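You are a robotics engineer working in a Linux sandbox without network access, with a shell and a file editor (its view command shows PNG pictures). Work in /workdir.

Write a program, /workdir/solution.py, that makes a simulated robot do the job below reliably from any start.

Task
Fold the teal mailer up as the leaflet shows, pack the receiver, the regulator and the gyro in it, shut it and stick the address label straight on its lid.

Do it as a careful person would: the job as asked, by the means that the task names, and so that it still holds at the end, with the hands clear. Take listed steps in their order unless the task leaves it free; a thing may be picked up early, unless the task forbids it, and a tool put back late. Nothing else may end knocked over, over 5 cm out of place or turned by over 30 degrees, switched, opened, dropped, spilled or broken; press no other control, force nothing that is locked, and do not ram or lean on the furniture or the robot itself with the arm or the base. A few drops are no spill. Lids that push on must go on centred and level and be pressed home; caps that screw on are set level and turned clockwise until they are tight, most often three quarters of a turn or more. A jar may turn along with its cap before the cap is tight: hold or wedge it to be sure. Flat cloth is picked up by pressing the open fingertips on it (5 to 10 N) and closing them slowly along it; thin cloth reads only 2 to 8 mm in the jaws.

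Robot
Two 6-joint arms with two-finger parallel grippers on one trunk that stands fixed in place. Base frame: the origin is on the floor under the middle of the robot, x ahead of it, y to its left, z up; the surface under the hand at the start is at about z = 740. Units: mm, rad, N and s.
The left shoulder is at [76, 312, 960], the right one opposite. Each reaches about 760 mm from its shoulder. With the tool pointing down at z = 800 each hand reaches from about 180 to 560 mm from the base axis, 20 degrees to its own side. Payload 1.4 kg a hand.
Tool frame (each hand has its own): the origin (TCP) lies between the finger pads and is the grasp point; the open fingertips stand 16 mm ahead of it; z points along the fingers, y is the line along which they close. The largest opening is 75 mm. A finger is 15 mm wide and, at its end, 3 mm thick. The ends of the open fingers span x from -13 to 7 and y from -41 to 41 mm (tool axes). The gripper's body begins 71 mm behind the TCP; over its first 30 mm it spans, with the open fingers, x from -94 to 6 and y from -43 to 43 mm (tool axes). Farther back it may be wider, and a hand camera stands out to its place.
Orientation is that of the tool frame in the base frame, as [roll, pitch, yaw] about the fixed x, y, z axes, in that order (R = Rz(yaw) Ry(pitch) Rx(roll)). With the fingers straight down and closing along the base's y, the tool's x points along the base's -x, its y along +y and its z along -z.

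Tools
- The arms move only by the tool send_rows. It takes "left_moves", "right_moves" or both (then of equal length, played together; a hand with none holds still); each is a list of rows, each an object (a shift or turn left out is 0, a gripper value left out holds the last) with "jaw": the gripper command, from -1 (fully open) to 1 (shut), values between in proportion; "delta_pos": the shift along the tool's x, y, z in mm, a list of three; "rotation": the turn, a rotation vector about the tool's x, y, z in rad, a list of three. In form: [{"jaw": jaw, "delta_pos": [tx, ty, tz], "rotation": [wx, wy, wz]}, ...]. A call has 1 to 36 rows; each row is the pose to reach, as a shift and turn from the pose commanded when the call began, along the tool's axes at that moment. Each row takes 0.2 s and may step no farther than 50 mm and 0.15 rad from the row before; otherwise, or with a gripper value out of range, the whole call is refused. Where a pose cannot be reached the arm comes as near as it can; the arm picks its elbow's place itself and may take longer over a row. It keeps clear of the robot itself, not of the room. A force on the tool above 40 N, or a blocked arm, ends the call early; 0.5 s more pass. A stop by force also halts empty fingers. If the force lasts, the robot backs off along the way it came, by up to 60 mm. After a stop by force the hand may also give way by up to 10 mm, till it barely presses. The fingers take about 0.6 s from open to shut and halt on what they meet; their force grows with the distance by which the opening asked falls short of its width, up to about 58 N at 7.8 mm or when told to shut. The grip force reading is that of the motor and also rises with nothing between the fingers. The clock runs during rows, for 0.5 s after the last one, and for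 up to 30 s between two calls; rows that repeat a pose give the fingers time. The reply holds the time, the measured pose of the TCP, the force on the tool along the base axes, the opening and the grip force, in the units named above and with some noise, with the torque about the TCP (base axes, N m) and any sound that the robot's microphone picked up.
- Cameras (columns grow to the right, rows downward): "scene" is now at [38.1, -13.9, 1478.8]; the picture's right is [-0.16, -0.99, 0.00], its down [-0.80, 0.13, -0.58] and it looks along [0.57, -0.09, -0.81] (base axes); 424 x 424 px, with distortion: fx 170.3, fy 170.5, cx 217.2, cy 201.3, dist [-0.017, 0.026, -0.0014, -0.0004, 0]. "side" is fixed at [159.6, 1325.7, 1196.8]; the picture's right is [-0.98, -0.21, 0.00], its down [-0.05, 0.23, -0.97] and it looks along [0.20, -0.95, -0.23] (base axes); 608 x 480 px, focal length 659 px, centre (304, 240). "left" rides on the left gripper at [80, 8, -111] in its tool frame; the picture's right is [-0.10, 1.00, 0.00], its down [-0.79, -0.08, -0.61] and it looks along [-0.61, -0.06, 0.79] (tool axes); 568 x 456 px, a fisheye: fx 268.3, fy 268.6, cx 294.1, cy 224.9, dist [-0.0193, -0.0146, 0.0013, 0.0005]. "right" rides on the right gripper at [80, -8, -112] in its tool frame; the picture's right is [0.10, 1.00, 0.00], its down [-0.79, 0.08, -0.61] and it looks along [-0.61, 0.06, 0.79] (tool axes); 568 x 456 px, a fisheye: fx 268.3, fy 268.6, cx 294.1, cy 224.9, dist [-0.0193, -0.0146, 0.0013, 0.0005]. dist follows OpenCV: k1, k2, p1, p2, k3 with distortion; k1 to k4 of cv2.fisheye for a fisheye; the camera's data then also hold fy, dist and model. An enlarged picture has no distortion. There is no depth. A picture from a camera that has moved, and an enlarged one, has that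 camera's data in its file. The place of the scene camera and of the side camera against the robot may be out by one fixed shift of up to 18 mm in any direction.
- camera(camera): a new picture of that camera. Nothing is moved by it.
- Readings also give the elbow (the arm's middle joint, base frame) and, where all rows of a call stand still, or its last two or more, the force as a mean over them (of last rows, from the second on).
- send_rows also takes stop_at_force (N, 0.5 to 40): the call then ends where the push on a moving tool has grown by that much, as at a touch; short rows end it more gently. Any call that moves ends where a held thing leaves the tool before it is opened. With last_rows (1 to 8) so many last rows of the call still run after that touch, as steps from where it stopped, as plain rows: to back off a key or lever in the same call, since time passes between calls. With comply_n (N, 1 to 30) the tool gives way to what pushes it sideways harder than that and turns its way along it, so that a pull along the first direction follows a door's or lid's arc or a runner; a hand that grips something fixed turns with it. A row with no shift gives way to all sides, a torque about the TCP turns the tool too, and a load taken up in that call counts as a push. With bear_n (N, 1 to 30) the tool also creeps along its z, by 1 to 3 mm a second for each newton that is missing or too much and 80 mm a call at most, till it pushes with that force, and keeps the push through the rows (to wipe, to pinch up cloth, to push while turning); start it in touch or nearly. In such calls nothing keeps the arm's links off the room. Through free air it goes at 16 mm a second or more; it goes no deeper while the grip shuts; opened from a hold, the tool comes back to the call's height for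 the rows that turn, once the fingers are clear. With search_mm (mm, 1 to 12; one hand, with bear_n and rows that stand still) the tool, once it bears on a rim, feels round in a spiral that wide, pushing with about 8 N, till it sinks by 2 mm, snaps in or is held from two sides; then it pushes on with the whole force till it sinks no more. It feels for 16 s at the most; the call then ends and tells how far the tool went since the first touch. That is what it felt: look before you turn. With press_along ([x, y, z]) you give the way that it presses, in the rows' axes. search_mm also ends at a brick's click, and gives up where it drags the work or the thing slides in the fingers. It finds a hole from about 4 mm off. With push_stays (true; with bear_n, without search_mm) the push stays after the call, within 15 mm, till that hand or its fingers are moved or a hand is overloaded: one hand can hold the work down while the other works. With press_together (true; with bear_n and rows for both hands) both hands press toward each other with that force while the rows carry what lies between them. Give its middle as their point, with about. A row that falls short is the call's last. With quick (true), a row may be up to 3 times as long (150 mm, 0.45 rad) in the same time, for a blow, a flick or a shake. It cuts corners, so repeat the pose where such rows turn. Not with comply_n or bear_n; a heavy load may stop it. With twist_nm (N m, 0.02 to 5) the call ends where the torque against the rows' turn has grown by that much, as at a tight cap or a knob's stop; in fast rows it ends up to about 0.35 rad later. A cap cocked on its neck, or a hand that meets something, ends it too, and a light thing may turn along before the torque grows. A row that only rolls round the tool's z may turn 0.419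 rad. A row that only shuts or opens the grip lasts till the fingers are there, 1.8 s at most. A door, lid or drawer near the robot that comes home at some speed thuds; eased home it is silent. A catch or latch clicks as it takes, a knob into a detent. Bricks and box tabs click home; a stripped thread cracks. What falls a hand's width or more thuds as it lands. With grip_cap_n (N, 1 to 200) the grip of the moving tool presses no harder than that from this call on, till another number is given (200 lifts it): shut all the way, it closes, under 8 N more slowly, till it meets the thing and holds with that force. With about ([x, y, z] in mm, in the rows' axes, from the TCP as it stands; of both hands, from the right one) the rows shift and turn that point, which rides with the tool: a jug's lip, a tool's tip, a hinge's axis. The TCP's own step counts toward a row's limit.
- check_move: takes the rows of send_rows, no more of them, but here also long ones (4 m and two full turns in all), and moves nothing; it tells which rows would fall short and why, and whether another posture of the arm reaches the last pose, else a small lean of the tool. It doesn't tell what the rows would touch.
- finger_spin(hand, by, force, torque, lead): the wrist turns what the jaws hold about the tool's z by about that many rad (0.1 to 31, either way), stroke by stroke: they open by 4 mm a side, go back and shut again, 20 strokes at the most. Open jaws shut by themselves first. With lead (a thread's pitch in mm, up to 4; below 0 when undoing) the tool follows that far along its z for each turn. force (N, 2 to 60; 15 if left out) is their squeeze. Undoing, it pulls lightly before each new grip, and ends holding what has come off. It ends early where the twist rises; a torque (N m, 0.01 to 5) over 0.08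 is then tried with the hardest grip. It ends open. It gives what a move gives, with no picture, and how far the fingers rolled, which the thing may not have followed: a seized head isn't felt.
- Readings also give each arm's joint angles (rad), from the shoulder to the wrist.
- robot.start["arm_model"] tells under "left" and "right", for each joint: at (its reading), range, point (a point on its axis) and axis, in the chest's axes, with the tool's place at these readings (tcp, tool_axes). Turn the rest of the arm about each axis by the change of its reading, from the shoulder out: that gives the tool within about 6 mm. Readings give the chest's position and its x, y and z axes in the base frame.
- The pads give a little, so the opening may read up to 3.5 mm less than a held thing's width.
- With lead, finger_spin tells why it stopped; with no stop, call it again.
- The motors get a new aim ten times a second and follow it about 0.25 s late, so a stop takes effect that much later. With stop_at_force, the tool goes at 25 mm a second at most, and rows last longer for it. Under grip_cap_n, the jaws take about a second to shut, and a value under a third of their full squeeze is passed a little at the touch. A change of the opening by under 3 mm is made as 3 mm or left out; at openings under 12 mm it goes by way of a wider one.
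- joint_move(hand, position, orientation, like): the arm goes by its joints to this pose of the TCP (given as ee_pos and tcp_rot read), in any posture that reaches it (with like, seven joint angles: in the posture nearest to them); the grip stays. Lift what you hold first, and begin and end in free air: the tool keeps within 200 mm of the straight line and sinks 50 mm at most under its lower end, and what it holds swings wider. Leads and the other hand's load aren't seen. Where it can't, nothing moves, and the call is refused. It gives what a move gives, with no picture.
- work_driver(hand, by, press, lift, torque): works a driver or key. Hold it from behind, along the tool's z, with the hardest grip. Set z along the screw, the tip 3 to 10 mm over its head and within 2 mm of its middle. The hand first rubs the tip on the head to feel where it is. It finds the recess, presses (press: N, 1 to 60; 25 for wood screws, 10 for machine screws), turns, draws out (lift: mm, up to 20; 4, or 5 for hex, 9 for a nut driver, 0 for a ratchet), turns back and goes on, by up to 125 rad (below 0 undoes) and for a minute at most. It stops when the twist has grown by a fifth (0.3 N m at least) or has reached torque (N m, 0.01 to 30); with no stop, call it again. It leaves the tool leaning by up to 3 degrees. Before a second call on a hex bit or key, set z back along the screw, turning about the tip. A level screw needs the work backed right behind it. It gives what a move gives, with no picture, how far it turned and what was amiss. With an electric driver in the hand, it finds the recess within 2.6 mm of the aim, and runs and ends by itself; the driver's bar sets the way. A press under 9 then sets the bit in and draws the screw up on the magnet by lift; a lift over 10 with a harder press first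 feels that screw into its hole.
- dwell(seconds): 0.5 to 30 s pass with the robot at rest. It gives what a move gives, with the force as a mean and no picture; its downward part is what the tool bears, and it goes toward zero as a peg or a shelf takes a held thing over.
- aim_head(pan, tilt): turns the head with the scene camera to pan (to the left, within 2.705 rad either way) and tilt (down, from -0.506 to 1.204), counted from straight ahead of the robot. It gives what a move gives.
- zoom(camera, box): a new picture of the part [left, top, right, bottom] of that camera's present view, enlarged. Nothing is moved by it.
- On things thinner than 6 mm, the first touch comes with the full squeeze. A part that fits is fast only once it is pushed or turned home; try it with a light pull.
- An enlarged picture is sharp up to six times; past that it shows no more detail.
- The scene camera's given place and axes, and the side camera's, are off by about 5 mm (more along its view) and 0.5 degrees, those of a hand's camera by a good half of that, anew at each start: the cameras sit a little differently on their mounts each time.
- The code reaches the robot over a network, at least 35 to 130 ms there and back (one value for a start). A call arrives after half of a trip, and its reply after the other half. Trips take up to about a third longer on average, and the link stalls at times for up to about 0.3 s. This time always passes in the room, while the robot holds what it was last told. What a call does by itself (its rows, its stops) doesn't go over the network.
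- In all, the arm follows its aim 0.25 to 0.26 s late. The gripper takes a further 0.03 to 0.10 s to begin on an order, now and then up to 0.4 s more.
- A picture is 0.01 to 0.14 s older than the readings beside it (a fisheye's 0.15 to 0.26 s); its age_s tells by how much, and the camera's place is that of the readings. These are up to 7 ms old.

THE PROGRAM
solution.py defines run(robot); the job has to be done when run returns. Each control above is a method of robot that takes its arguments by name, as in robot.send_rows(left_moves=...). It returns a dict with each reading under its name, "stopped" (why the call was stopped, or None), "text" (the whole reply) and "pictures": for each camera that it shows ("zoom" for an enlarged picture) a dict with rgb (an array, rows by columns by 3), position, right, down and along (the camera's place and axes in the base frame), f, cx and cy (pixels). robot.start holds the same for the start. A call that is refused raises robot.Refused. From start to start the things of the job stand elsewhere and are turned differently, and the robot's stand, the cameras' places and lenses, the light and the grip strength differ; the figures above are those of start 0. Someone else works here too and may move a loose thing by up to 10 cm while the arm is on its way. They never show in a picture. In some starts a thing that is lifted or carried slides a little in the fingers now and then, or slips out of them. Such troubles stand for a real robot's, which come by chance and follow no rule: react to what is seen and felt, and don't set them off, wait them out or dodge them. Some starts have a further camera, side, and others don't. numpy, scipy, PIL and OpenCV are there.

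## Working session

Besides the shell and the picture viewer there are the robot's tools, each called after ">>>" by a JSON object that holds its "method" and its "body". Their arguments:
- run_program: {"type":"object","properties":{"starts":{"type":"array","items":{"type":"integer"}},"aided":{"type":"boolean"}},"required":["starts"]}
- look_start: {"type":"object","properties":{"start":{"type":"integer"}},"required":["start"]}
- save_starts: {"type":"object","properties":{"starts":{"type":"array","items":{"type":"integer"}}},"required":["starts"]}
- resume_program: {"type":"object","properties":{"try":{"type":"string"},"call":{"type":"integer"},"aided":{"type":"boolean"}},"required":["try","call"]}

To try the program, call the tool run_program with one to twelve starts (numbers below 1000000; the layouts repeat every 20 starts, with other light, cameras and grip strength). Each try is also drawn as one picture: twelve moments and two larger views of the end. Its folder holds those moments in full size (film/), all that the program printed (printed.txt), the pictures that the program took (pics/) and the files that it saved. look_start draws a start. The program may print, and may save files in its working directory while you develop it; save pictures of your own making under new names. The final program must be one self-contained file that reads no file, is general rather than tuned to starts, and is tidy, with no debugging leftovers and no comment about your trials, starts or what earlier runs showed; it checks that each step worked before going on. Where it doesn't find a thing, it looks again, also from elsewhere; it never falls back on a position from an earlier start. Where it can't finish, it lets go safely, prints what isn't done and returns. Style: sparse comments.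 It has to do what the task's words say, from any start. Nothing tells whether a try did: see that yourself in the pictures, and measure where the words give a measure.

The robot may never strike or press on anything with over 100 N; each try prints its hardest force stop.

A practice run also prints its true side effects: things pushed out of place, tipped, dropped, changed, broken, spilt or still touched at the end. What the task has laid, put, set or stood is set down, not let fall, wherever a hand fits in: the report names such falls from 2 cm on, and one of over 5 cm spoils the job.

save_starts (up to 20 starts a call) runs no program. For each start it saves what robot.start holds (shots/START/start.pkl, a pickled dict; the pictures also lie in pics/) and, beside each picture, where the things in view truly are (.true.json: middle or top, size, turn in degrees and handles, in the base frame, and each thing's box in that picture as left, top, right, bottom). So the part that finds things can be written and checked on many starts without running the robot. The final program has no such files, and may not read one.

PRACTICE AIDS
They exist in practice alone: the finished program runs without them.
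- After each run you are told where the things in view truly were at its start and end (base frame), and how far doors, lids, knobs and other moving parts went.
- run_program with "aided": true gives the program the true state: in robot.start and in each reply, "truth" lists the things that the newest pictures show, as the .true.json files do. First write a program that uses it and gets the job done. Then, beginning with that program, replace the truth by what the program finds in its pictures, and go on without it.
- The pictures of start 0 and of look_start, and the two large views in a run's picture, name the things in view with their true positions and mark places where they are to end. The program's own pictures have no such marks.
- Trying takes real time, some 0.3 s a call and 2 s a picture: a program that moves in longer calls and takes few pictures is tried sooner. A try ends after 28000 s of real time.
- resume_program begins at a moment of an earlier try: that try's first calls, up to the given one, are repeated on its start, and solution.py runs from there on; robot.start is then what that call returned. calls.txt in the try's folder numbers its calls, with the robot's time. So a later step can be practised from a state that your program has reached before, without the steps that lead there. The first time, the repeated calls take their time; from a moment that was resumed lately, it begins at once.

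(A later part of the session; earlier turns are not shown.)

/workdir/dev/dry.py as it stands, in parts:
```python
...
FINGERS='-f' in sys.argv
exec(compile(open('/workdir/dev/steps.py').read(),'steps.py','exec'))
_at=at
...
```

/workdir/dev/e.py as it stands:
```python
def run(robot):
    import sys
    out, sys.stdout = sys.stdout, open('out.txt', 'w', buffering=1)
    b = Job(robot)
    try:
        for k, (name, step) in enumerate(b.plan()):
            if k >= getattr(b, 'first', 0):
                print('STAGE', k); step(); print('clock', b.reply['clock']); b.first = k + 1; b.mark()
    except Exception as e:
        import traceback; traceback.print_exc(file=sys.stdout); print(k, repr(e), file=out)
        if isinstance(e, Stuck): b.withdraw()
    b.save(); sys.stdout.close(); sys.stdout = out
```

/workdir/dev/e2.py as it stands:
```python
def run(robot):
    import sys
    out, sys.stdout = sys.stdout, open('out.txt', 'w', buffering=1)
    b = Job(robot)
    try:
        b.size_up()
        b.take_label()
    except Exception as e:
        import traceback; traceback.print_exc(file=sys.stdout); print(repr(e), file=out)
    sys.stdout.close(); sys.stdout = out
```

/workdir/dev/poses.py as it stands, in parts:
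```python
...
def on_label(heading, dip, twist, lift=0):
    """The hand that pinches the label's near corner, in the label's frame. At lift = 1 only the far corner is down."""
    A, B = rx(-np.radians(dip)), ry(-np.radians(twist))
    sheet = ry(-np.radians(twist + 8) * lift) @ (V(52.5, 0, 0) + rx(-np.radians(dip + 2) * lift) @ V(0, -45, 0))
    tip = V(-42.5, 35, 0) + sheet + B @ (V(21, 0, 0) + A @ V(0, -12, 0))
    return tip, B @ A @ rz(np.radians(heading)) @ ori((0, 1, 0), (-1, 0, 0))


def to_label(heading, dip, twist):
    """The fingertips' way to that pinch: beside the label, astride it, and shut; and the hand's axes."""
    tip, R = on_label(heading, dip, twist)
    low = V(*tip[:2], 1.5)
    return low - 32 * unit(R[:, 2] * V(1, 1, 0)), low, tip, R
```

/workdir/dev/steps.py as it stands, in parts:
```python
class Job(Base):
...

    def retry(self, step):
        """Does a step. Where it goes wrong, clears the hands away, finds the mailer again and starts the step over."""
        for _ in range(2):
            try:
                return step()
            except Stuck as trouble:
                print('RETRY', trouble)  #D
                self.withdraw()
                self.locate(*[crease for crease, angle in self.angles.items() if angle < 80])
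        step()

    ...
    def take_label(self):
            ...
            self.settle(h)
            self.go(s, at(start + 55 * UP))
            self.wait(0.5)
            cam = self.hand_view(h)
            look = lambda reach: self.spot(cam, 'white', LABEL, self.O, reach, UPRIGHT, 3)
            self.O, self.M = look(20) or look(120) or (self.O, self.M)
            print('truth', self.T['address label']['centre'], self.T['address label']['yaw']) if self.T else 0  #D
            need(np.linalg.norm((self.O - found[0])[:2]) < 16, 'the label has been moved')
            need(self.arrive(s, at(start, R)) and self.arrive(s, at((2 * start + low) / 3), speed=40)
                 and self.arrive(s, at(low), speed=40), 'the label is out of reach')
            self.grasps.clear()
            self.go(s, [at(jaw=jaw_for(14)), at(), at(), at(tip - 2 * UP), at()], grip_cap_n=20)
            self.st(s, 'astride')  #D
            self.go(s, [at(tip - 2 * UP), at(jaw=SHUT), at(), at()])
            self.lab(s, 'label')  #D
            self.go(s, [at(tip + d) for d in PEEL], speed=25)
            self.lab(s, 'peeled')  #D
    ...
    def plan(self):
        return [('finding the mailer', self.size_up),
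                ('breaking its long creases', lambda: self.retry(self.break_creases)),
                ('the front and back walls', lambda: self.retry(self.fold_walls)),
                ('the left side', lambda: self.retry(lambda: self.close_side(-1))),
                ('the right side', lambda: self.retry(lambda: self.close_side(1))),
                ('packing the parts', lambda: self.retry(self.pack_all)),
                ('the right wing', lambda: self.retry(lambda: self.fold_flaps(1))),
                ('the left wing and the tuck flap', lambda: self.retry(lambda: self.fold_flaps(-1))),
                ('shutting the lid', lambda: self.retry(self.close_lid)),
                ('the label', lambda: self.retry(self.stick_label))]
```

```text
truly, at the start (base frame, mm): teal mailer middle [374.0, -110.0, 741.0], turned -62.0 degrees; receiver middle [519.0, 252.0, 752.0], turned -121.0 degrees; teal mailer inside top [377.0, -108.0, 743.0], turned -62.0 degrees; regulator middle [453.0, 287.0, 753.0], turned -114.0 degrees; gyro middle [586.0, 217.0, 752.0], turned -112.0 degrees; address label middle [410.0, -433.0, 815.0], turned -81.0 degrees; sunscreen middle [315.0, 535.0, 781.0], turned -100.0 degrees; teal mailer left front ear middle [243.0, -50.0, 741.0], turned to -0.0 degrees (shut 90.0, open 0.0); stopwatch middle [314.0, 616.0, 748.0], turned -75.0 degrees; teal mailer front wall middle [296.0, -152.0, 741.0], turned to 0.0 degrees (shut 90.0, open 0.0); teal mailer left outer wall middle [314.0, 0.0, 741.0], turned to -0.0 degrees (shut 90.0, open 0.0); teal mailer left wall top middle [298.0, 31.0, 741.0], turned to 0.0 degrees (shut 90.0, open 0.0); teal mailer left inner wall middle [281.0, 61.0, 741.0], turned to 0.0 degrees (shut 90.0, open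 0.0); field tray middle [445.0, 580.0, 755.0], turned 0.0 degrees; teal mailer left back ear middle [395.0, 32.0, 741.0], turned to 0.0 degrees (shut 90.0, open 0.0); teal mailer right front ear middle [352.0, -252.0, 741.0], turned to -0.0 degrees (shut 90.0, open 0.0)
truly, at the end (base frame, mm): teal mailer middle [374.0, -110.0, 741.0], turned -62.0 degrees; receiver middle [519.0, 252.0, 752.0], turned -121.0 degrees; teal mailer inside top [377.0, -108.0, 743.0], turned -62.0 degrees; regulator middle [453.0, 287.0, 753.0], turned -114.0 degrees; gyro middle [586.0, 217.0, 752.0], turned -112.0 degrees; address label middle [410.0, -433.0, 815.0], turned -81.0 degrees; label feeder middle [457.0, -425.0, 777.0], turned -81.0 degrees; sunscreen middle [315.0, 535.0, 781.0], turned -100.0 degrees; teal mailer right inner wall middle [466.0, -281.0, 741.0], turned to 0.0 degrees (shut 90.0, open 0.0); teal mailer right front ear middle [352.0, -252.0, 741.0], turned to -0.0 degrees (shut 90.0, open 0.0); teal mailer right wall top middle [449.0, -251.0, 741.0], turned to 0.0 degrees (shut 90.0, open 0.0); teal mailer right outer wall middle [433.0, -220.0, 741.0], turned to -0.0 degrees (shut 90.0, open 0.0); stopwatch middle [314.0, 616.0, 748.0], turned -75.0 degrees; teal mailer front wall middle [296.0, -152.0, 741.0], turned to 0.0 degrees (shut 90.0, open 0.0); field tray middle [445.0, 580.0, 755.0], turned 0.0 degrees; teal mailer right back ear middle [504.0, -170.0, 741.0], turned to 0.0 degrees (shut 90.0, open 0.0)
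truly, parts that move: teal mailer left front ear turns from 90 (shut) to 0 (open) degrees: -0 at the start, -0 to -0 on the way, -0 at the end; teal mailer front wall turns from 90 (shut) to 0 (open) degrees: 0 at the start, 0 to 0 on the way, 0 at the end; teal mailer left outer wall turns from 90 (shut) to 0 (open) degrees: -0 at the start, -0 to -0 on the way, -0 at the end; teal mailer left wall top turns from 90 (shut) to 0 (open) degrees: 0 at the start, 0 to 0 on the way, 0 at the end; teal mailer left inner wall turns from 90 (shut) to 0 (open) degrees: 0 at the start, 0 to 0 on the way, 0 at the end; teal mailer left back ear turns from 90 (shut) to 0 (open) degrees: 0 at the start, 0 to 0 on the way, 0 at the end; teal mailer right front ear turns from 90 (shut) to 0 (open) degrees: -0 at the start, -0 to -0 on the way, -0 at the end; teal mailer right inner wall turns from 90 (shut) to 0 (open) degrees: 0 at the start, 0 to 0 on the way, 0 at the end

start 43: the program ran to its end; ended at 65 s after 52 calls; force stops 0; side effects: none; picture: runs/115_start43/film.png
truly, at the start (base frame, mm): teal mailer middle [259.0, 39.0, 741.0], turned -109.0 degrees; receiver middle [484.0, 353.0, 752.0], turned 71.0 degrees; teal mailer inside top [263.0, 38.0, 743.0], turned -109.0 degrees; regulator middle [556.0, 332.0, 753.0], turned 78.0 degrees; gyro middle [412.0, 373.0, 752.0], turned 80.0 degrees; address label middle [272.0, -309.0, 815.0], turned -116.0 degrees; teal mailer right outer wall middle [218.0, -79.0, 741.0], turned to -0.0 degrees (shut 90.0, open 0.0); teal mailer back wall middle [343.0, 10.0, 741.0], turned to -0.0 degrees (shut 90.0, open 0.0); teal mailer right back ear middle [304.0, -98.0, 741.0], turned to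 0.0 degrees (shut 90.0, open 0.0); teal mailer right wall top middle [207.0, -112.0, 741.0], turned to 0.0 degrees (shut 90.0, open 0.0); sunscreen middle [215.0, 635.0, 781.0], turned -100.0 degrees; teal mailer front wall middle [177.0, 68.0, 741.0], turned to 0.0 degrees (shut 90.0, open 0.0); teal mailer right front ear middle [140.0, -41.0, 741.0], turned to -0.0 degrees (shut 90.0, open 0.0); teal mailer right inner wall middle [196.0, -144.0, 741.0], turned to 0.0 degrees (shut 90.0, open 0.0); teal mailer lid middle [424.0, -18.0, 741.0], turned to -0.0 degrees (shut 90.0, open 0.0); teal mailer right lid wing middle [390.0, -118.0, 741.0], turned to 0.0 degrees (shut 90.0, open 0.0)
truly, at the end (base frame, mm): teal mailer middle [259.0, 39.0, 741.0], turned -109.0 degrees; receiver middle [484.0, 353.0, 752.0], turned 71.0 degrees; teal mailer inside top [263.0, 38.0, 743.0], turned -109.0 degrees; regulator middle [556.0, 332.0, 753.0], turned 78.0 degrees; gyro middle [412.0, 373.0, 752.0], turned 80.0 degrees; address label middle [272.0, -309.0, 815.0], turned -116.0 degrees; label feeder middle [315.0, -330.0, 777.0], turned -116.0 degrees; teal mailer right inner wall middle [196.0, -144.0, 741.0], turned to 0.0 degrees (shut 90.0, open 0.0); teal mailer right wall top middle [207.0, -112.0, 741.0], turned to 0.0 degrees (shut 90.0, open 0.0); teal mailer right back ear middle [304.0, -98.0, 741.0], turned to 0.0 degrees (shut 90.0, open 0.0); teal mailer right outer wall middle [218.0, -79.0, 741.0], turned to -0.0 degrees (shut 90.0, open 0.0); teal mailer right lid wing middle [390.0, -118.0, 741.0], turned to 0.0 degrees (shut 90.0, open 0.0); teal mailer back wall middle [343.0, 10.0, 741.0], turned to -0.0 degrees (shut 90.0, open 0.0); teal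 mailer lid middle [424.0, -18.0, 741.0], turned to -0.0 degrees (shut 90.0, open 0.0); teal mailer tuck flap middle [502.0, -45.0, 741.0], turned to -0.0 degrees (shut 90.0, open 0.0); teal mailer front wall middle [177.0, 68.0, 741.0], turned to 0.0 degrees (shut 90.0, open 0.0)
truly, parts that move: teal mailer right outer wall turns from 90 (shut) to 0 (open) degrees: -0 at the start, -0 to -0 on the way, -0 at the end; teal mailer back wall turns from 90 (shut) to 0 (open) degrees: -0 at the start, -0 to -0 on the way, -0 at the end; teal mailer right back ear turns from 90 (shut) to 0 (open) degrees: 0 at the start, 0 to 0 on the way, 0 at the end; teal mailer right wall top turns from 90 (shut) to 0 (open) degrees: 0 at the start, 0 to 0 on the way, 0 at the end; teal mailer front wall turns from 90 (shut) to 0 (open) degrees: 0 at the start, 0 to 0 on the way, 0 at the end; teal mailer right front ear turns from 90 (shut) to 0 (open) degrees: -0 at the start, -0 to -0 on the way, -0 at the end; teal mailer right inner wall turns from 90 (shut) to 0 (open) degrees: 0 at the start, 0 to 0 on the way, 0 at the end; teal mailer lid turns from 90 (shut) to 0 (open) degrees: -0 at the start, -0 to -0 on the way, -0 at the end

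start 90: the program ran to its end; ended at 69 s after 54 calls; force stops 0; side effects: ml label is still touched; picture: runs/115_start90/film.png
truly, at the start (base frame, mm): teal mailer middle [356.0, -23.0, 741.0], turned -76.0 degrees; receiver middle [542.0, 322.0, 752.0], turned -159.0 degrees; teal mailer inside top [360.0, -22.0, 743.0], turned -76.0 degrees; regulator middle [512.0, 390.0, 753.0], turned -152.0 degrees; gyro middle [572.0, 253.0, 752.0], turned -150.0 degrees; address label middle [371.0, -451.0, 815.0], turned -122.0 degrees; sunscreen middle [315.0, 535.0, 781.0], turned -100.0 degrees; stopwatch middle [314.0, 616.0, 748.0], turned -75.0 degrees; teal mailer front wall middle [271.0, -45.0, 741.0], turned to 0.0 degrees (shut 90.0, open 0.0); teal mailer right front ear middle [300.0, -156.0, 741.0], turned to -0.0 degrees (shut 90.0, open 0.0); field tray middle [445.0, 580.0, 755.0], turned 0.0 degrees; teal mailer right outer wall middle [386.0, -145.0, 741.0], turned to -0.0 degrees (shut 90.0, open 0.0); teal mailer left front ear middle [244.0, 67.0, 741.0], turned to -0.0 degrees (shut 90.0, open 0.0); teal mailer right wall top middle [394.0, -179.0, 741.0], turned to 0.0 degrees (shut 90.0, open 0.0); teal mailer left outer wall middle [326.0, 98.0, 741.0], turned to -0.0 degrees (shut 90.0, open 0.0); teal mailer right inner wall middle [403.0, -212.0, 741.0], turned to 0.0 degrees (shut 90.0, open 0.0)
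truly, at the end (base frame, mm): teal mailer middle [356.0, -23.0, 741.0], turned -76.0 degrees; receiver middle [542.0, 322.0, 752.0], turned -159.0 degrees; teal mailer inside top [360.0, -22.0, 743.0], turned -76.0 degrees; regulator middle [512.0, 390.0, 753.0], turned -152.0 degrees; gyro middle [572.0, 253.0, 752.0], turned -150.0 degrees; address label middle [360.0, -443.0, 860.0], turned -118.0 degrees; label feeder middle [411.0, -477.0, 777.0], turned -122.0 degrees; sunscreen middle [315.0, 535.0, 781.0], turned -100.0 degrees; teal mailer right inner wall middle [403.0, -212.0, 741.0], turned to 0.0 degrees (shut 90.0, open 0.0); teal mailer right wall top middle [394.0, -179.0, 741.0], turned to 0.0 degrees (shut 90.0, open 0.0); stopwatch middle [314.0, 616.0, 748.0], turned -75.0 degrees; teal mailer right front ear middle [300.0, -156.0, 741.0], turned to -0.0 degrees (shut 90.0, open 0.0); teal mailer left inner wall middle [309.0, 165.0, 741.0], turned to 0.0 degrees (shut 90.0, open 0.0); teal mailer right outer wall middle [386.0, -145.0, 741.0], turned to -0.0 degrees (shut 90.0, open 0.0); teal mailer left wall top middle [317.0, 132.0, 741.0], turned to 0.0 degrees (shut 90.0, open 0.0); field tray middle [445.0, 580.0, 755.0], turned 0.0 degrees
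truly, parts that move: teal mailer front wall turns from 90 (shut) to 0 (open) degrees: 0 at the start, 0 to 0 on the way, 0 at the end; teal mailer right front ear turns from 90 (shut) to 0 (open) degrees: -0 at the start, -0 to -0 on the way, -0 at the end; teal mailer right outer wall turns from 90 (shut) to 0 (open) degrees: -0 at the start, -0 to -0 on the way, -0 at the end; teal mailer left front ear turns from 90 (shut) to 0 (open) degrees: -0 at the start, -0 to -0 on the way, -0 at the end; teal mailer right wall top turns from 90 (shut) to 0 (open) degrees: 0 at the start, 0 to 0 on the way, 0 at the end; teal mailer left outer wall turns from 90 (shut) to 0 (open) degrees: -0 at the start, -0 to -0 on the way, -0 at the end; teal mailer right inner wall turns from 90 (shut) to 0 (open) degrees: 0 at the start, 0 to 0 on the way, 0 at the end; teal mailer left inner wall turns from 90 (shut) to 0 (open) degrees: 0 at the start, 0 to 0 on the way, 0 at the end
```

```bash
cd /workdir; for s in 85 77 54 43 41 56 87 90; do echo == $s; W=200 ./o 115 $s | sed -n '/^label/,$p' | sed -E 's/ box.*//; s/ [lr] -?[0-9]{3},-?[0-9]+,[12][0-9][0-9] d [^ ]+ F [^ ]+//' | cut -c1-110; done
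```

```text
== 85
label ((9.52198865608873), 1, 20, (50, 30), (25, 15))
  spot white [ 408.9 -478.7  814.8] -67.6 0.92 104 0.94
truth [391.0, -485.0, 815.0] -70.0
[44] arrive  r 22,-52,0 d -2,2,2 F -1,0,2 w40
[45] arrive  r 24,-43,0 d -2,4,2 F -1,0,1 w40
[46] arrive  r 23,-39,0 d -1,0,1 F 0,0,-1 w40
[47] arrive  r 23,-18,3 d 0,0,-1 F -1,0,0 w40
[48] astride  r 25,-20,16 d -1,2,0 F 0,0,-1 w14
[50] label  r 26,-19,20 d -2,1,-4 F 0,0,0
   label [ 387.2 -112.    74. ] 5.0 0 [815.0, 816.0]
[52] peeled  r 13,-33,80 d 1,1,-2 F 1,0,-1
   label [ 387.2 -112.    74. ] 5.0 0 [815.0, 816.0]
== 77
label ((12.913785204732163), 1, 30, (42, 30), (25, 30))
  spot white [ 358.1 -461.3  814.3] -87.2 0.88 105 0.94
truth [351.0, -458.0, 815.0] -88.0
[44] arrive  r 30,-49,1 d 1,-1,1 F 0,0,1 w40
[45] arrive  r 25,-40,-2 d 3,0,3 F 0,-1,0 w40
[46] arrive  r 30,-39,0 d -1,-1,2 F -1,0,-2 w40
[47] arrive  r 25,-18,2 d -1,-1,0 F -1,-2,0 w40
[48] astride  r 28,-20,17 d -4,1,-2 F 0,-1,-1 w14
[49]  ! stopped in row 3 (right hand): the held thing left the tool; the commanded pose is now the measured on
[50] label  r 25,-18,24 d 0,0,0 F -1,-1,-1
   label [ 400.6 -119.3   74. ] -15.0 0 [815.0, 816.0]
[52] peeled  r 14,-34,77 d 0,0,0 F 0,2,-1
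   label [ 400.6 -119.3   74. ] -15.0 0 [815.0, 816.0]
== 54
label ((6.4484132218536825), 1, 30, (50, 30), (15, 15))
  spot white [ 407.7 -433.6  815.4] -80.4 0.92 105 0.94
truth [410.0, -433.0, 815.0] -81.0
[44] arrive  r 32,-49,3 d -3,0,-2 F 0,0,1 w40
[45] arrive  r 30,-38,4 d -2,-1,-2 F -2,-2,0 w40
[46] arrive  r 25,-17,3 d -1,-1,-2 F -2,-1,1 w40
[47] astride  r 27,-20,18 d -4,2,-2 F 0,0,-1 w14
[49] label  r 27,-18,21 d -4,0,-4 F 1,-1,-1
   label [ 302.1 -119.9   74. ] -19.0 0 [815.0, 816.0]
[51] peeled  r 16,-33,82 d -2,0,-3 F -1,-1,-2
   label [ 302.1 -119.9   74. ] -19.0 0 [815.0, 816.0]
== 43
label ((3.112701443828212), -1, 90, (10, 10), (5, 20))
  spot white [ 281.1 -301.   828.6] -115.7 0.6 71 0.76
truth [272.0, -309.0, 815.0] -116.0
[45] arrive  l 62,-21,1 d 0,0,0 F 0,-1,1 w40
[46] arrive  l 53,-21,1 d -1,-1,0 F 2,-2,2 w40
[47] arrive  l 31,-22,2 d -1,0,-1 F 3,-5,3 w40
[48] astride  l 31,-22,0 d 0,0,3 F -1,1,-1 w13
[50] label  l 31,-22,0 d 0,0,3 F -1,1,-1 r -76,92,205 d -1,0,-4 F -1,1,-1
   label [324.8 125.6  74. ] -7.0 0 [815.0, 816.0]
[52] peeled  l 21,-36,64 d 0,-1,2 F -1,4,-2 r -76,92,205 d -1,0,-4 F 0,-1,-1
   label [324.8 125.6  74. ] -7.0 0 [815.0, 816.0]
== 41
label ((13.14724672735173), -1, 90, (18, 10), (5, 40))
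  spot white [ 271.5 -334.6  826.1] -98.5 0.56 80 0.78
truth [278.0, -338.0, 815.0] -98.0
[45] arrive  l 62,-21,2 d 0,-1,0 F 0,1,1 w40
[46] arrive  l 52,-19,4 d 0,-2,-3 F 1,-2,2 w40
[47] arrive  l 31,-21,4 d -1,0,-2 F 2,-1,1 w40
[48] astride  l 30,-21,2 d 0,0,4 F -2,1,-1 w13
[50] label  l 30,-22,5 d 0,0,1 F -1,1,0 r -64,67,205 d -2,2,-1 F 0,0,0
   label [343.4 -37.2  80. ] -22.0 0 [815.0, 827.0]
[52] peeled  l 21,-37,64 d -1,0,3 F 0,1,-1 r -65,67,205 d -1,2,-1 F 0,-1,0
   label [342.1 -56.4 120. ] -25.0 31 [836.0, 886.0]
== 56
label ((5.0811338937203425), -1, 40, (26, 10), (25, 25))
  spot white [ 314.7 -440.5  827.1] -112.0 0.86 102 0.89
truth [306.0, -448.0, 815.0] -115.0
[45] arrive  l 53,-47,1 d -2,2,1 F 1,0,0 w40
[46] arrive  l 45,-38,2 d -2,0,-1 F 3,-2,0 w40
[47] arrive  l 31,-19,4 d -1,-1,-2 F 4,-3,1 w40
[48] astride  l 33,-20,-1 d -3,-1,7 F 0,1,0 w13
[50] label  l 31,-19,7 d -1,-1,0 F 0,-1,0 r 33,2,206 d 1,0,-3 F 0,1,0
   label [309.9 163.1  82. ] -2.0 0 [815.0, 831.0]
[52] peeled  l 23,-34,63 d -3,-2,6 F -5,4,-1 r 33,3,207 d 1,0,-4 F 0,0,-1
   label [312.5 146.8 116. ] -5.0 38 [828.0, 886.0]
== 87
label ((7.472609648053653), -1, 90, (10, 30), (15, 30))
  spot white [ 259.5 -353.9  827.3] -88.3 0.65 50 0.5
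  spot white [ 259.5 -353.9  827.3] -88.3 0.65 50 0.5
  spot white [ 329.7 -373.   826.1] -87.7 0.68 23 0.29
  spot white [ 329.7 -373.   826.1] -87.7 0.68 23 0.29
truth [251.0, -363.0, 815.0] -91.0
[45] arrive  l 59,-24,2 d 1,2,-1 F 2,0,2 w40
[46] arrive  l 48,-20,1 d 0,-2,0 F 2,0,0 w40
[47] arrive  l 31,-21,2 d -4,-1,-1 F 4,-1,1 w40
[48] astride  l 33,-25,-6 d -6,3,16 F 1,0,-2 w14
[50] label  l 30,-27,12 d -3,5,-2 F 4,-1,1 r -53,68,210 d 0,0,-5 F 0,0,0
   label [316.5  55.   83. ] 12.0 0 [815.0, 834.0]
[52] peeled  l 17,-34,69 d 0,-2,3 F -3,0,-1 r -53,68,210 d 0,0,-5 F 0,0,0
   label [323.8  49.4 116. ] 12.0 40 [825.0, 889.0]
== 90
label ((5.159879393990257), 1, 50, (26, 30), (20, 15))
  spot white [ 365.5 -450.1  813.7] -122.2 0.91 102 0.93
truth [371.0, -451.0, 815.0] -122.0
[44] arrive  r 47,-45,2 d 0,0,0 F 0,1,0 w40
[45] arrive  r 38,-40,0 d 2,3,1 F 0,-2,1 w40
[46] arrive  r 40,-38,-1 d 0,2,2 F 0,-1,0 w40
[47] arrive  r 28,-16,5 d -2,-5,-3 F 0,0,0 w40
[48] arrive  r 28,-16,3 d -2,-5,-2 F 1,0,0 w40
[49] arrive  r 26,-20,1 d 0,-1,0 F 0,0,0 w40
[50] astride  r 27,-24,11 d -2,3,2 F 1,0,-1 w13
[52] label  r 22,-28,15 d 3,7,-2 F 0,-1,1
   label [418.9 -84.9  86. ] -45.0 0 [815.0, 838.0]
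[54] peeled  r 16,-38,75 d 0,2,0 F 0,1,-1
   label [408.5 -97.7 119. ] -42.0 47 [821.0, 898.0]
```

```bash
cd /workdir; sed -i 's/(V(52.5, 0, 0) + rx(-np.radians(dip + 2) \* lift) @ V(0, -45, 0))/(V(48.5, 0, 0) + rx(-np.radians(dip + 2) * lift) @ V(0, -41, 0))/; s/low = V(\*tip\[:2\], 1.5)/low = V(*tip[:2], 0)/; s/return low - 32 \* unit/return low - 40 * unit/' dev/poses.py; grep -n "48.5\|low = \|low - 40" dev/poses.py; sed -i 's|at((2 \* start + low) / 3), speed=40)|at(0.8 * start + 0.2 * low), speed=40)|' dev/steps.py; ./mk dev/e2.py
```

```text
80:    sheet = ry(-np.radians(twist + 8) * lift) @ (V(48.5, 0, 0) + rx(-np.radians(dip + 2) * lift) @ V(0, -41, 0))
88:    low = V(*tip[:2], 0)
89:    return low - 40 * unit(R[:, 2] * V(1, 1, 0)), low, tip, R
```

>>> {"method": "run_program", "body": {"starts": [85,77,54,43], "aided": true}}

```text
start 85: the program ran to its end; ended at 67 s after 52 calls; force stops 0; side effects: ml label is still touched; picture: runs/116_start85/film.png
truly, at the start (base frame, mm): teal mailer middle [399.0, -82.0, 741.0], turned -75.0 degrees; receiver middle [596.0, 251.0, 752.0], turned -116.0 degrees; teal mailer inside top [403.0, -81.0, 743.0], turned -75.0 degrees; regulator middle [527.0, 280.0, 753.0], turned -109.0 degrees; gyro middle [665.0, 222.0, 752.0], turned -107.0 degrees; address label middle [391.0, -485.0, 815.0], turned -70.0 degrees; teal mailer left inner wall middle [348.0, 106.0, 741.0], turned to 0.0 degrees (shut 90.0, open 0.0); teal mailer left wall top middle [357.0, 72.0, 741.0], turned to 0.0 degrees (shut 90.0, open 0.0); teal mailer left outer wall middle [366.0, 39.0, 741.0], turned to -0.0 degrees (shut 90.0, open 0.0); teal mailer left front ear middle [285.0, 6.0, 741.0],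 turned to -0.0 degrees (shut 90.0, open 0.0); teal mailer left back ear middle [452.0, 52.0, 741.0], turned to 0.0 degrees (shut 90.0, open 0.0); label feeder middle [436.0, -469.0, 777.0], turned -70.0 degrees; teal mailer front wall middle [315.0, -105.0, 741.0], turned to 0.0 degrees (shut 90.0, open 0.0); teal mailer left lid wing middle [540.0, 66.0, 741.0], turned to 0.0 degrees (shut 90.0, open 0.0); teal mailer back wall middle [484.0, -58.0, 741.0], turned to -0.0 degrees (shut 90.0, open 0.0); teal mailer lid middle [567.0, -35.0, 741.0], turned to -0.0 degrees (shut 90.0, open 0.0)
truly, at the end (base frame, mm): teal mailer middle [399.0, -82.0, 741.0], turned -75.0 degrees; receiver middle [596.0, 251.0, 752.0], turned -116.0 degrees; teal mailer inside top [403.0, -81.0, 743.0], turned -75.0 degrees; regulator middle [527.0, 280.0, 753.0], turned -109.0 degrees; gyro middle [665.0, 222.0, 752.0], turned -107.0 degrees; address label middle [381.0, -494.0, 864.0], turned -65.0 degrees; label feeder middle [436.0, -469.0, 777.0], turned -70.0 degrees; sunscreen middle [315.0, 485.0, 781.0], turned -100.0 degrees; stopwatch middle [314.0, 566.0, 748.0], turned -75.0 degrees; teal mailer right inner wall middle [450.0, -269.0, 741.0], turned to 0.0 degrees (shut 90.0, open 0.0); teal mailer right wall top middle [441.0, -236.0, 741.0], turned to 0.0 degrees (shut 90.0, open 0.0); field tray middle [445.0, 530.0, 755.0], turned 0.0 degrees; teal mailer right front ear middle [346.0, -215.0, 741.0], turned to -0.0 degrees (shut 90.0, open 0.0); teal mailer right outer wall middle [432.0, -202.0, 741.0], turned to -0.0 degrees (shut 90.0, open 0.0); teal mailer left inner wall middle [348.0, 106.0, 741.0], turned to 0.0 degrees (shut 90.0, open 0.0); teal mailer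 right back ear middle [513.0, -170.0, 741.0], turned to 0.0 degrees (shut 90.0, open 0.0)
truly, parts that move: teal mailer left inner wall turns from 90 (shut) to 0 (open) degrees: 0 at the start, 0 to 0 on the way, 0 at the end; teal mailer left wall top turns from 90 (shut) to 0 (open) degrees: 0 at the start, 0 to 0 on the way, 0 at the end; teal mailer left outer wall turns from 90 (shut) to 0 (open) degrees: -0 at the start, -0 to -0 on the way, -0 at the end; teal mailer left front ear turns from 90 (shut) to 0 (open) degrees: -0 at the start, -0 to -0 on the way, -0 at the end; teal mailer left back ear turns from 90 (shut) to 0 (open) degrees: 0 at the start, 0 to 0 on the way, 0 at the end; teal mailer front wall turns from 90 (shut) to 0 (open) degrees: 0 at the start, 0 to 0 on the way, 0 at the end; teal mailer left lid wing turns from 90 (shut) to 0 (open) degrees: 0 at the start, 0 to 0 on the way, 0 at the end; teal mailer back wall turns from 90 (shut) to 0 (open) degrees: -0 at the start, -0 to -0 on the way, -0 at the end

start 77: the program ran to its end; ended at 63 s after 51 calls; force stops 0; side effects: ml label is still touched; picture: runs/116_start77/film.png
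truly, at the start (base frame, mm): teal mailer middle [348.0, -40.0, 741.0], turned -73.0 degrees; receiver middle [559.0, 240.0, 752.0], turned -84.0 degrees; teal mailer inside top [351.0, -39.0, 743.0], turned -73.0 degrees; regulator middle [485.0, 229.0, 753.0], turned -77.0 degrees; gyro middle [633.0, 252.0, 752.0], turned -75.0 degrees; address label middle [351.0, -458.0, 815.0], turned -88.0 degrees; teal mailer right front ear middle [298.0, -175.0, 741.0], turned to -0.0 degrees (shut 90.0, open 0.0); teal mailer front wall middle [264.0, -65.0, 741.0], turned to 0.0 degrees (shut 90.0, open 0.0); sunscreen middle [315.0, 535.0, 781.0], turned -100.0 degrees; teal mailer right outer wall middle [384.0, -160.0, 741.0], turned to -0.0 degrees (shut 90.0, open 0.0); teal mailer right wall top middle [394.0, -193.0, 741.0], turned to 0.0 degrees (shut 90.0, open 0.0); teal mailer right inner wall middle [404.0, -226.0, 741.0], turned to 0.0 degrees (shut 90.0, open 0.0); teal mailer right back ear middle [464.0, -125.0, 741.0], turned to 0.0 degrees (shut 90.0, open 0.0); teal mailer back wall middle [432.0, -14.0, 741.0], turned to -0.0 degrees (shut 90.0, open 0.0); stopwatch middle [314.0, 616.0, 748.0], turned -75.0 degrees; teal mailer left front ear middle [231.0, 45.0, 741.0], turned to -0.0 degrees (shut 90.0, open 0.0)
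truly, at the end (base frame, mm): teal mailer middle [348.0, -40.0, 741.0], turned -73.0 degrees; receiver middle [559.0, 240.0, 752.0], turned -84.0 degrees; teal mailer inside top [351.0, -39.0, 743.0], turned -73.0 degrees; regulator middle [485.0, 229.0, 753.0], turned -77.0 degrees; gyro middle [633.0, 252.0, 752.0], turned -75.0 degrees; address label middle [336.0, -458.0, 865.0], turned -81.0 degrees; label feeder middle [399.0, -457.0, 777.0], turned -88.0 degrees; sunscreen middle [315.0, 535.0, 781.0], turned -100.0 degrees; teal mailer right inner wall middle [404.0, -226.0, 741.0], turned to 0.0 degrees (shut 90.0, open 0.0); stopwatch middle [314.0, 616.0, 748.0], turned -75.0 degrees; teal mailer right wall top middle [394.0, -193.0, 741.0], turned to 0.0 degrees (shut 90.0, open 0.0); teal mailer right front ear middle [298.0, -175.0, 741.0], turned to -0.0 degrees (shut 90.0, open 0.0); teal mailer left inner wall middle [291.0, 146.0, 741.0], turned to 0.0 degrees (shut 90.0, open 0.0); teal mailer right outer wall middle [384.0, -160.0, 741.0], turned to -0.0 degrees (shut 90.0, open 0.0); field tray middle [445.0, 580.0, 755.0], turned 0.0 degrees; teal mailer left wall top middle [301.0, 113.0, 741.0], turned to 0.0 degrees (shut 90.0, open 0.0)
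truly, parts that move: teal mailer right front ear turns from 90 (shut) to 0 (open) degrees: -0 at the start, -0 to -0 on the way, -0 at the end; teal mailer front wall turns from 90 (shut) to 0 (open) degrees: 0 at the start, 0 to 0 on the way, 0 at the end; teal mailer right outer wall turns from 90 (shut) to 0 (open) degrees: -0 at the start, -0 to -0 on the way, -0 at the end; teal mailer right wall top turns from 90 (shut) to 0 (open) degrees: 0 at the start, 0 to 0 on the way, 0 at the end; teal mailer right inner wall turns from 90 (shut) to 0 (open) degrees: 0 at the start, 0 to 0 on the way, 0 at the end; teal mailer right back ear turns from 90 (shut) to 0 (open) degrees: 0 at the start, 0 to 0 on the way, 0 at the end; teal mailer back wall turns from 90 (shut) to 0 (open) degrees: -0 at the start, -0 to -0 on the way, -0 at the end; teal mailer left front ear turns from 90 (shut) to 0 (open) degrees: -0 at the start, -0 to -0 on the way, -0 at the end

start 54: the program ran to its end; ended at 66 s after 51 calls; force stops 0; side effects: ml label is still touched; picture: runs/116_start54/film.png
truly, at the start (base frame, mm): teal mailer middle [374.0, -110.0, 741.0], turned -62.0 degrees; receiver middle [519.0, 252.0, 752.0], turned -121.0 degrees; teal mailer inside top [377.0, -108.0, 743.0], turned -62.0 degrees; regulator middle [453.0, 287.0, 753.0], turned -114.0 degrees; gyro middle [586.0, 217.0, 752.0], turned -112.0 degrees; address label middle [410.0, -433.0, 815.0], turned -81.0 degrees; sunscreen middle [315.0, 535.0, 781.0], turned -100.0 degrees; teal mailer left front ear middle [243.0, -50.0, 741.0], turned to -0.0 degrees (shut 90.0, open 0.0); stopwatch middle [314.0, 616.0, 748.0], turned -75.0 degrees; teal mailer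 front wall middle [296.0, -152.0, 741.0], turned to 0.0 degrees (shut 90.0, open 0.0); teal mailer left outer wall middle [314.0, 0.0, 741.0], turned to -0.0 degrees (shut 90.0, open 0.0); teal mailer left wall top middle [298.0, 31.0, 741.0], turned to 0.0 degrees (shut 90.0, open 0.0); teal mailer left inner wall middle [281.0, 61.0, 741.0], turned to 0.0 degrees (shut 90.0, open 0.0); field tray middle [445.0, 580.0, 755.0], turned 0.0 degrees; teal mailer left back ear middle [395.0, 32.0, 741.0], turned to 0.0 degrees (shut 90.0, open 0.0); teal mailer right front ear middle [352.0, -252.0, 741.0], turned to -0.0 degrees (shut 90.0, open 0.0)
truly, at the end (base frame, mm): teal mailer middle [374.0, -110.0, 741.0], turned -62.0 degrees; receiver middle [519.0, 252.0, 752.0], turned -121.0 degrees; teal mailer inside top [377.0, -108.0, 743.0], turned -62.0 degrees; regulator middle [453.0, 287.0, 753.0], turned -114.0 degrees; gyro middle [586.0, 217.0, 752.0], turned -112.0 degrees; address label middle [393.0, -434.0, 862.0], turned -78.0 degrees; label feeder middle [457.0, -425.0, 777.0], turned -81.0 degrees; sunscreen middle [315.0, 535.0, 781.0], turned -100.0 degrees; teal mailer right inner wall middle [466.0, -281.0, 741.0], turned to 0.0 degrees (shut 90.0, open 0.0); teal mailer right front ear middle [352.0, -252.0, 741.0], turned to -0.0 degrees (shut 90.0, open 0.0); teal mailer right wall top middle [449.0, -251.0, 741.0], turned to 0.0 degrees (shut 90.0, open 0.0); teal mailer right outer wall middle [433.0, -220.0, 741.0], turned to -0.0 degrees (shut 90.0, open 0.0); stopwatch middle [314.0, 616.0, 748.0], turned -75.0 degrees; teal mailer front wall middle [296.0, -152.0, 741.0], turned to 0.0 degrees (shut 90.0, open 0.0); teal mailer right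 back ear middle [504.0, -170.0, 741.0], turned to 0.0 degrees (shut 90.0, open 0.0); field tray middle [445.0, 580.0, 755.0], turned 0.0 degrees
truly, parts that move: teal mailer left front ear turns from 90 (shut) to 0 (open) degrees: -0 at the start, -0 to -0 on the way, -0 at the end; teal mailer front wall turns from 90 (shut) to 0 (open) degrees: 0 at the start, 0 to 0 on the way, 0 at the end; teal mailer left outer wall turns from 90 (shut) to 0 (open) degrees: -0 at the start, -0 to -0 on the way, -0 at the end; teal mailer left wall top turns from 90 (shut) to 0 (open) degrees: 0 at the start, 0 to 0 on the way, 0 at the end; teal mailer left inner wall turns from 90 (shut) to 0 (open) degrees: 0 at the start, 0 to 0 on the way, 0 at the end; teal mailer left back ear turns from 90 (shut) to 0 (open) degrees: 0 at the start, 0 to 0 on the way, 0 at the end; teal mailer right front ear turns from 90 (shut) to 0 (open) degrees: -0 at the start, -0 to -0 on the way, -0 at the end; teal mailer right inner wall turns from 90 (shut) to 0 (open) degrees: 0 at the start, 0 to 0 on the way, 0 at the end

start 43: the program ran to its end; ended at 65 s after 52 calls; force stops 0; side effects: ml label is still touched; picture: runs/116_start43/film.png
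truly, at the start (base frame, mm): teal mailer middle [259.0, 39.0, 741.0], turned -109.0 degrees; receiver middle [484.0, 353.0, 752.0], turned 71.0 degrees; teal mailer inside top [263.0, 38.0, 743.0], turned -109.0 degrees; regulator middle [556.0, 332.0, 753.0], turned 78.0 degrees; gyro middle [412.0, 373.0, 752.0], turned 80.0 degrees; address label middle [272.0, -309.0, 815.0], turned -116.0 degrees; teal mailer right outer wall middle [218.0, -79.0, 741.0], turned to -0.0 degrees (shut 90.0, open 0.0); teal mailer back wall middle [343.0, 10.0, 741.0], turned to -0.0 degrees (shut 90.0, open 0.0); teal mailer right back ear middle [304.0, -98.0, 741.0], turned to 0.0 degrees (shut 90.0, open 0.0); teal mailer right wall top middle [207.0, -112.0, 741.0], turned to 0.0 degrees (shut 90.0, open 0.0); sunscreen middle [215.0, 635.0, 781.0], turned -100.0 degrees; teal mailer front wall middle [177.0, 68.0, 741.0], turned to 0.0 degrees (shut 90.0, open 0.0); teal mailer right front ear middle [140.0, -41.0, 741.0], turned to -0.0 degrees (shut 90.0, open 0.0); teal mailer right inner wall middle [196.0, -144.0, 741.0], turned to 0.0 degrees (shut 90.0, open 0.0); teal mailer lid middle [424.0, -18.0, 741.0], turned to -0.0 degrees (shut 90.0, open 0.0); teal mailer right lid wing middle [390.0, -118.0, 741.0], turned to 0.0 degrees (shut 90.0, open 0.0)
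truly, at the end (base frame, mm): teal mailer middle [259.0, 39.0, 741.0], turned -109.0 degrees; receiver middle [484.0, 353.0, 752.0], turned 71.0 degrees; teal mailer inside top [263.0, 38.0, 743.0], turned -109.0 degrees; regulator middle [556.0, 332.0, 753.0], turned 78.0 degrees; gyro middle [412.0, 373.0, 752.0], turned 80.0 degrees; address label middle [264.0, -314.0, 854.0], turned -114.0 degrees; label feeder middle [315.0, -331.0, 777.0], turned -116.0 degrees; teal mailer right inner wall middle [196.0, -144.0, 741.0], turned to 0.0 degrees (shut 90.0, open 0.0); teal mailer right wall top middle [207.0, -112.0, 741.0], turned to 0.0 degrees (shut 90.0, open 0.0); teal mailer right back ear middle [304.0, -98.0, 741.0], turned to 0.0 degrees (shut 90.0, open 0.0); teal mailer right outer wall middle [218.0, -79.0, 741.0], turned to -0.0 degrees (shut 90.0, open 0.0); teal mailer right lid wing middle [390.0, -118.0, 741.0], turned to 0.0 degrees (shut 90.0, open 0.0); teal mailer back wall middle [343.0, 10.0, 741.0], turned to -0.0 degrees (shut 90.0, open 0.0); teal mailer lid middle [424.0, -18.0, 741.0], turned to -0.0 degrees (shut 90.0, open 0.0); teal mailer tuck flap middle [502.0, -45.0, 741.0], turned to -0.0 degrees (shut 90.0, open 0.0); teal mailer front wall middle [177.0, 68.0, 741.0], turned to 0.0 degrees (shut 90.0, open 0.0)
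truly, parts that move: teal mailer right outer wall turns from 90 (shut) to 0 (open) degrees: -0 at the start, -0 to -0 on the way, -0 at the end; teal mailer back wall turns from 90 (shut) to 0 (open) degrees: -0 at the start, -0 to -0 on the way, -0 at the end; teal mailer right back ear turns from 90 (shut) to 0 (open) degrees: 0 at the start, 0 to 0 on the way, 0 at the end; teal mailer right wall top turns from 90 (shut) to 0 (open) degrees: 0 at the start, 0 to 0 on the way, 0 at the end; teal mailer front wall turns from 90 (shut) to 0 (open) degrees: 0 at the start, 0 to 0 on the way, 0 at the end; teal mailer right front ear turns from 90 (shut) to 0 (open) degrees: -0 at the start, -0 to -0 on the way, -0 at the end; teal mailer right inner wall turns from 90 (shut) to 0 (open) degrees: 0 at the start, 0 to 0 on the way, 0 at the end; teal mailer lid turns from 90 (shut) to 0 (open) degrees: -0 at the start, -0 to -0 on the way, -0 at the end
```

```bash
cd /workdir; cat > lg <<'E'
#!/bin/bash
r=$1; shift
for s in "$@"; do echo == $s; W=200 ./o $r $s | sed -n '/^label/,$p' | sed -E 's/ box.*//; s/ [lr] -?[0-9]+,-?[0-9]+,[12][0-9][0-9] d [^ ]+ F [^ ]+//' | cut -c1-110; done
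E
chmod +x lg; ./lg 116 85 77 54 43
```

```text
== 85
label ((9.013256270260106), 1, 20, (50, 30), (25, 15))
  spot white [ 408.5 -478.8  816. ] -67.8 0.92 103 0.92
truth [391.0, -485.0, 815.0] -70.0
[44] arrive  r 17,-56,-2 d -1,3,2 F 0,0,1 w40
[45] arrive  r 18,-49,-1 d -2,4,1 F -1,-2,0 w40
[46] arrive  r 18,-46,-1 d -1,0,1 F -1,0,0 w40
[47] arrive  r 19,-13,0 d 1,0,0 F -1,-2,1 w40
[48] astride  r 20,-14,17 d 0,0,-1 F 1,1,-1 w14
[50] label  r 10,-19,17 d 9,6,0 F -1,-2,0
   label [ 382.1 -111.7   89. ] 5.0 1 [815.0, 846.0]
[52] peeled  r 8,-28,80 d 2,-1,-2 F 0,0,-1
   label [ 393.3 -124.   123. ] 10.0 62 [817.0, 910.0]
== 77
label ((11.273343744639563), 1, 30, (42, 30), (25, 30))
  spot white [ 358.5 -460.3  813.9] -87.4 0.88 105 0.94
truth [351.0, -458.0, 815.0] -88.0
[44] arrive  r 29,-54,-1 d 0,0,1 F 0,0,1 w40
[45] arrive  r 25,-45,-2 d 2,-2,2 F 0,0,0 w40
[46] arrive  r 21,-14,0 d -1,0,0 F -1,0,1 w40
[47]  ! stopped in row 2 (right hand): the held thing left the tool; the commanded pose is now the measured on
[47] astride  r 25,-18,1 d 0,0,0 F 0,0,-1 w15
[49] label  r 19,-16,13 d 1,1,3 F 0,0,0
   label [ 401.5 -116.5   89. ] -12.0 3 [815.0, 845.0]
[51] peeled  r 10,-29,77 d 0,-1,0 F -1,0,-1
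   label [ 396.2 -133.7  124. ] -8.0 57 [822.0, 909.0]
== 54
label ((6.221953008479084), 1, 30, (42, 30), (15, 15))
  spot white [ 407.7 -433.4  815. ] -80.4 0.91 106 0.95
truth [410.0, -433.0, 815.0] -81.0
[44] arrive  r 30,-54,1 d -1,0,-1 F -1,0,2 w40
[45] arrive  r 26,-46,0 d 1,0,0 F -2,-1,0 w40
[46] arrive  r 21,-15,0 d 0,1,0 F -3,-1,1 w40
[47]  ! stopped in row 5 (right hand): the held thing left the tool; the commanded pose is now the measured on
[47] astride  r 20,-17,14 d 0,0,0 F -1,0,-1 w14
[49] label  r 19,-19,13 d 1,4,2 F -1,-1,0
   label [ 299.4 -118.4   88. ] -19.0 0 [815.0, 844.0]
[51] peeled  r 11,-31,77 d 0,1,0 F 1,0,-1
   label [ 295.  -135.3  121. ] -16.0 58 [817.0, 907.0]
== 43
label ((3.1150332487698935), -1, 90, (10, 10), (5, 20))
  spot white [ 281.9 -301.5  827.6] -115.8 0.63 73 0.8
truth [272.0, -309.0, 815.0] -116.0
[45] arrive  l 66,-18,0 d 0,0,0 F 1,-3,2 w40
[46] arrive  l 60,-17,-1 d -1,-1,1 F 1,-2,1 w40
[47] arrive  l 27,-18,0 d -1,0,0 F 1,-2,0 w40
[48] astride  l 28,-20,-2 d -1,2,6 F -1,3,-2 w13
[50] label  l 29,-21,-1 d -2,4,5 F 0,-1,-2
   label [325.8 125.9  77. ] -7.0 0 [815.0, 822.0]
[52] peeled  l 19,-26,52 d -3,-6,14 F -1,1,0
   label [331.8 120.6 112. ] -6.0 28 [829.0, 876.0]
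```

```bash
cd /workdir; python3 - <<'E'
p='/workdir/dev/steps.py'; s=open(p).read()
s=s.replace("    def retry(self, step):","    def retry(self, step, tries=3):").replace("        for _ in range(2):\n            try:\n                return step()","        for _ in range(tries - 1):\n            try:\n                return step()")
s=s.replace("self.retry(self.stick_label))]","self.retry(self.stick_label, 6))]")
open(p,'w').write(s)
E
sed -n '6,16p' dev/steps.py; sed -n '/def take_label/,/def lay_label/p' dev/steps.py; ./mk dev/e.py
```

```text
    def retry(self, step, tries=3):
        """Does a step. Where it goes wrong, clears the hands away, finds the mailer again and starts the step over."""
        for _ in range(tries - 1):
            try:
                return step()
            except Stuck as trouble:
                print('RETRY', trouble)  #D
                self.withdraw()
                self.locate(*[crease for crease, angle in self.angles.items() if angle < 80])
        step()

    def take_label(self):
        """Peels the label off its feeder by the near corner."""
        found = self.seek('white', LABEL, LABEL_Z, V(350, -380, 0), turns=UPRIGHT)
        need(found, 'the label is not in sight')
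        s, heading, take, lay = self.label_grasp(*found)
        box, h, (start, low, tip, R) = (self.O, self.M), self.hands(s)[0], to_label(heading, *take)
        try:
            self.O, self.M = found[0] + SAG[s], found[1]
            self.grasps.add((s, heading))
            if s < 0:
                self.travel({'right': (V(330, -410, TABLE + 290), SQUARE @ lean(0, 0.7, -125), SHUT)})
            self.fly(s, at(start + 60 * UP, R, jaw_for(40)))
            self.settle(h)
            self.go(s, at(start + 55 * UP))
            self.wait(0.5)
            cam = self.hand_view(h)
            look = lambda reach: self.spot(cam, 'white', LABEL, self.O, reach, UPRIGHT, 3)
            self.O, self.M = look(20) or look(120) or (self.O, self.M)
            print('truth', self.T['address label']['centre'], self.T['address label']['yaw']) if self.T else 0  #D
            need(np.linalg.norm((self.O - found[0])[:2]) < 16, 'the label has been moved')
            need(self.arrive(s, at(start, R)) and self.arrive(s, at(0.8 * start + 0.2 * low), speed=40)
                 and self.arrive(s, at(low), speed=40), 'the label is out of reach')
            self.grasps.clear()
            self.go(s, [at(jaw=jaw_for(14)), at(), at(), at(tip - 2 * UP), at()], grip_cap_n=20)
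            self.st(s, 'astride')  #D
            self.go(s, [at(tip - 2 * UP), at(jaw=SHUT), at(), at()])
            self.lab(s, 'label')  #D
            self.go(s, [at(tip + d) for d in PEEL], speed=25)
            self.lab(s, 'peeled')  #D
        finally:
            self.O, self.M = box
        return s, heading, lay, found[0]

    def lay_label(self, s, heading, tilt, feeder):
```

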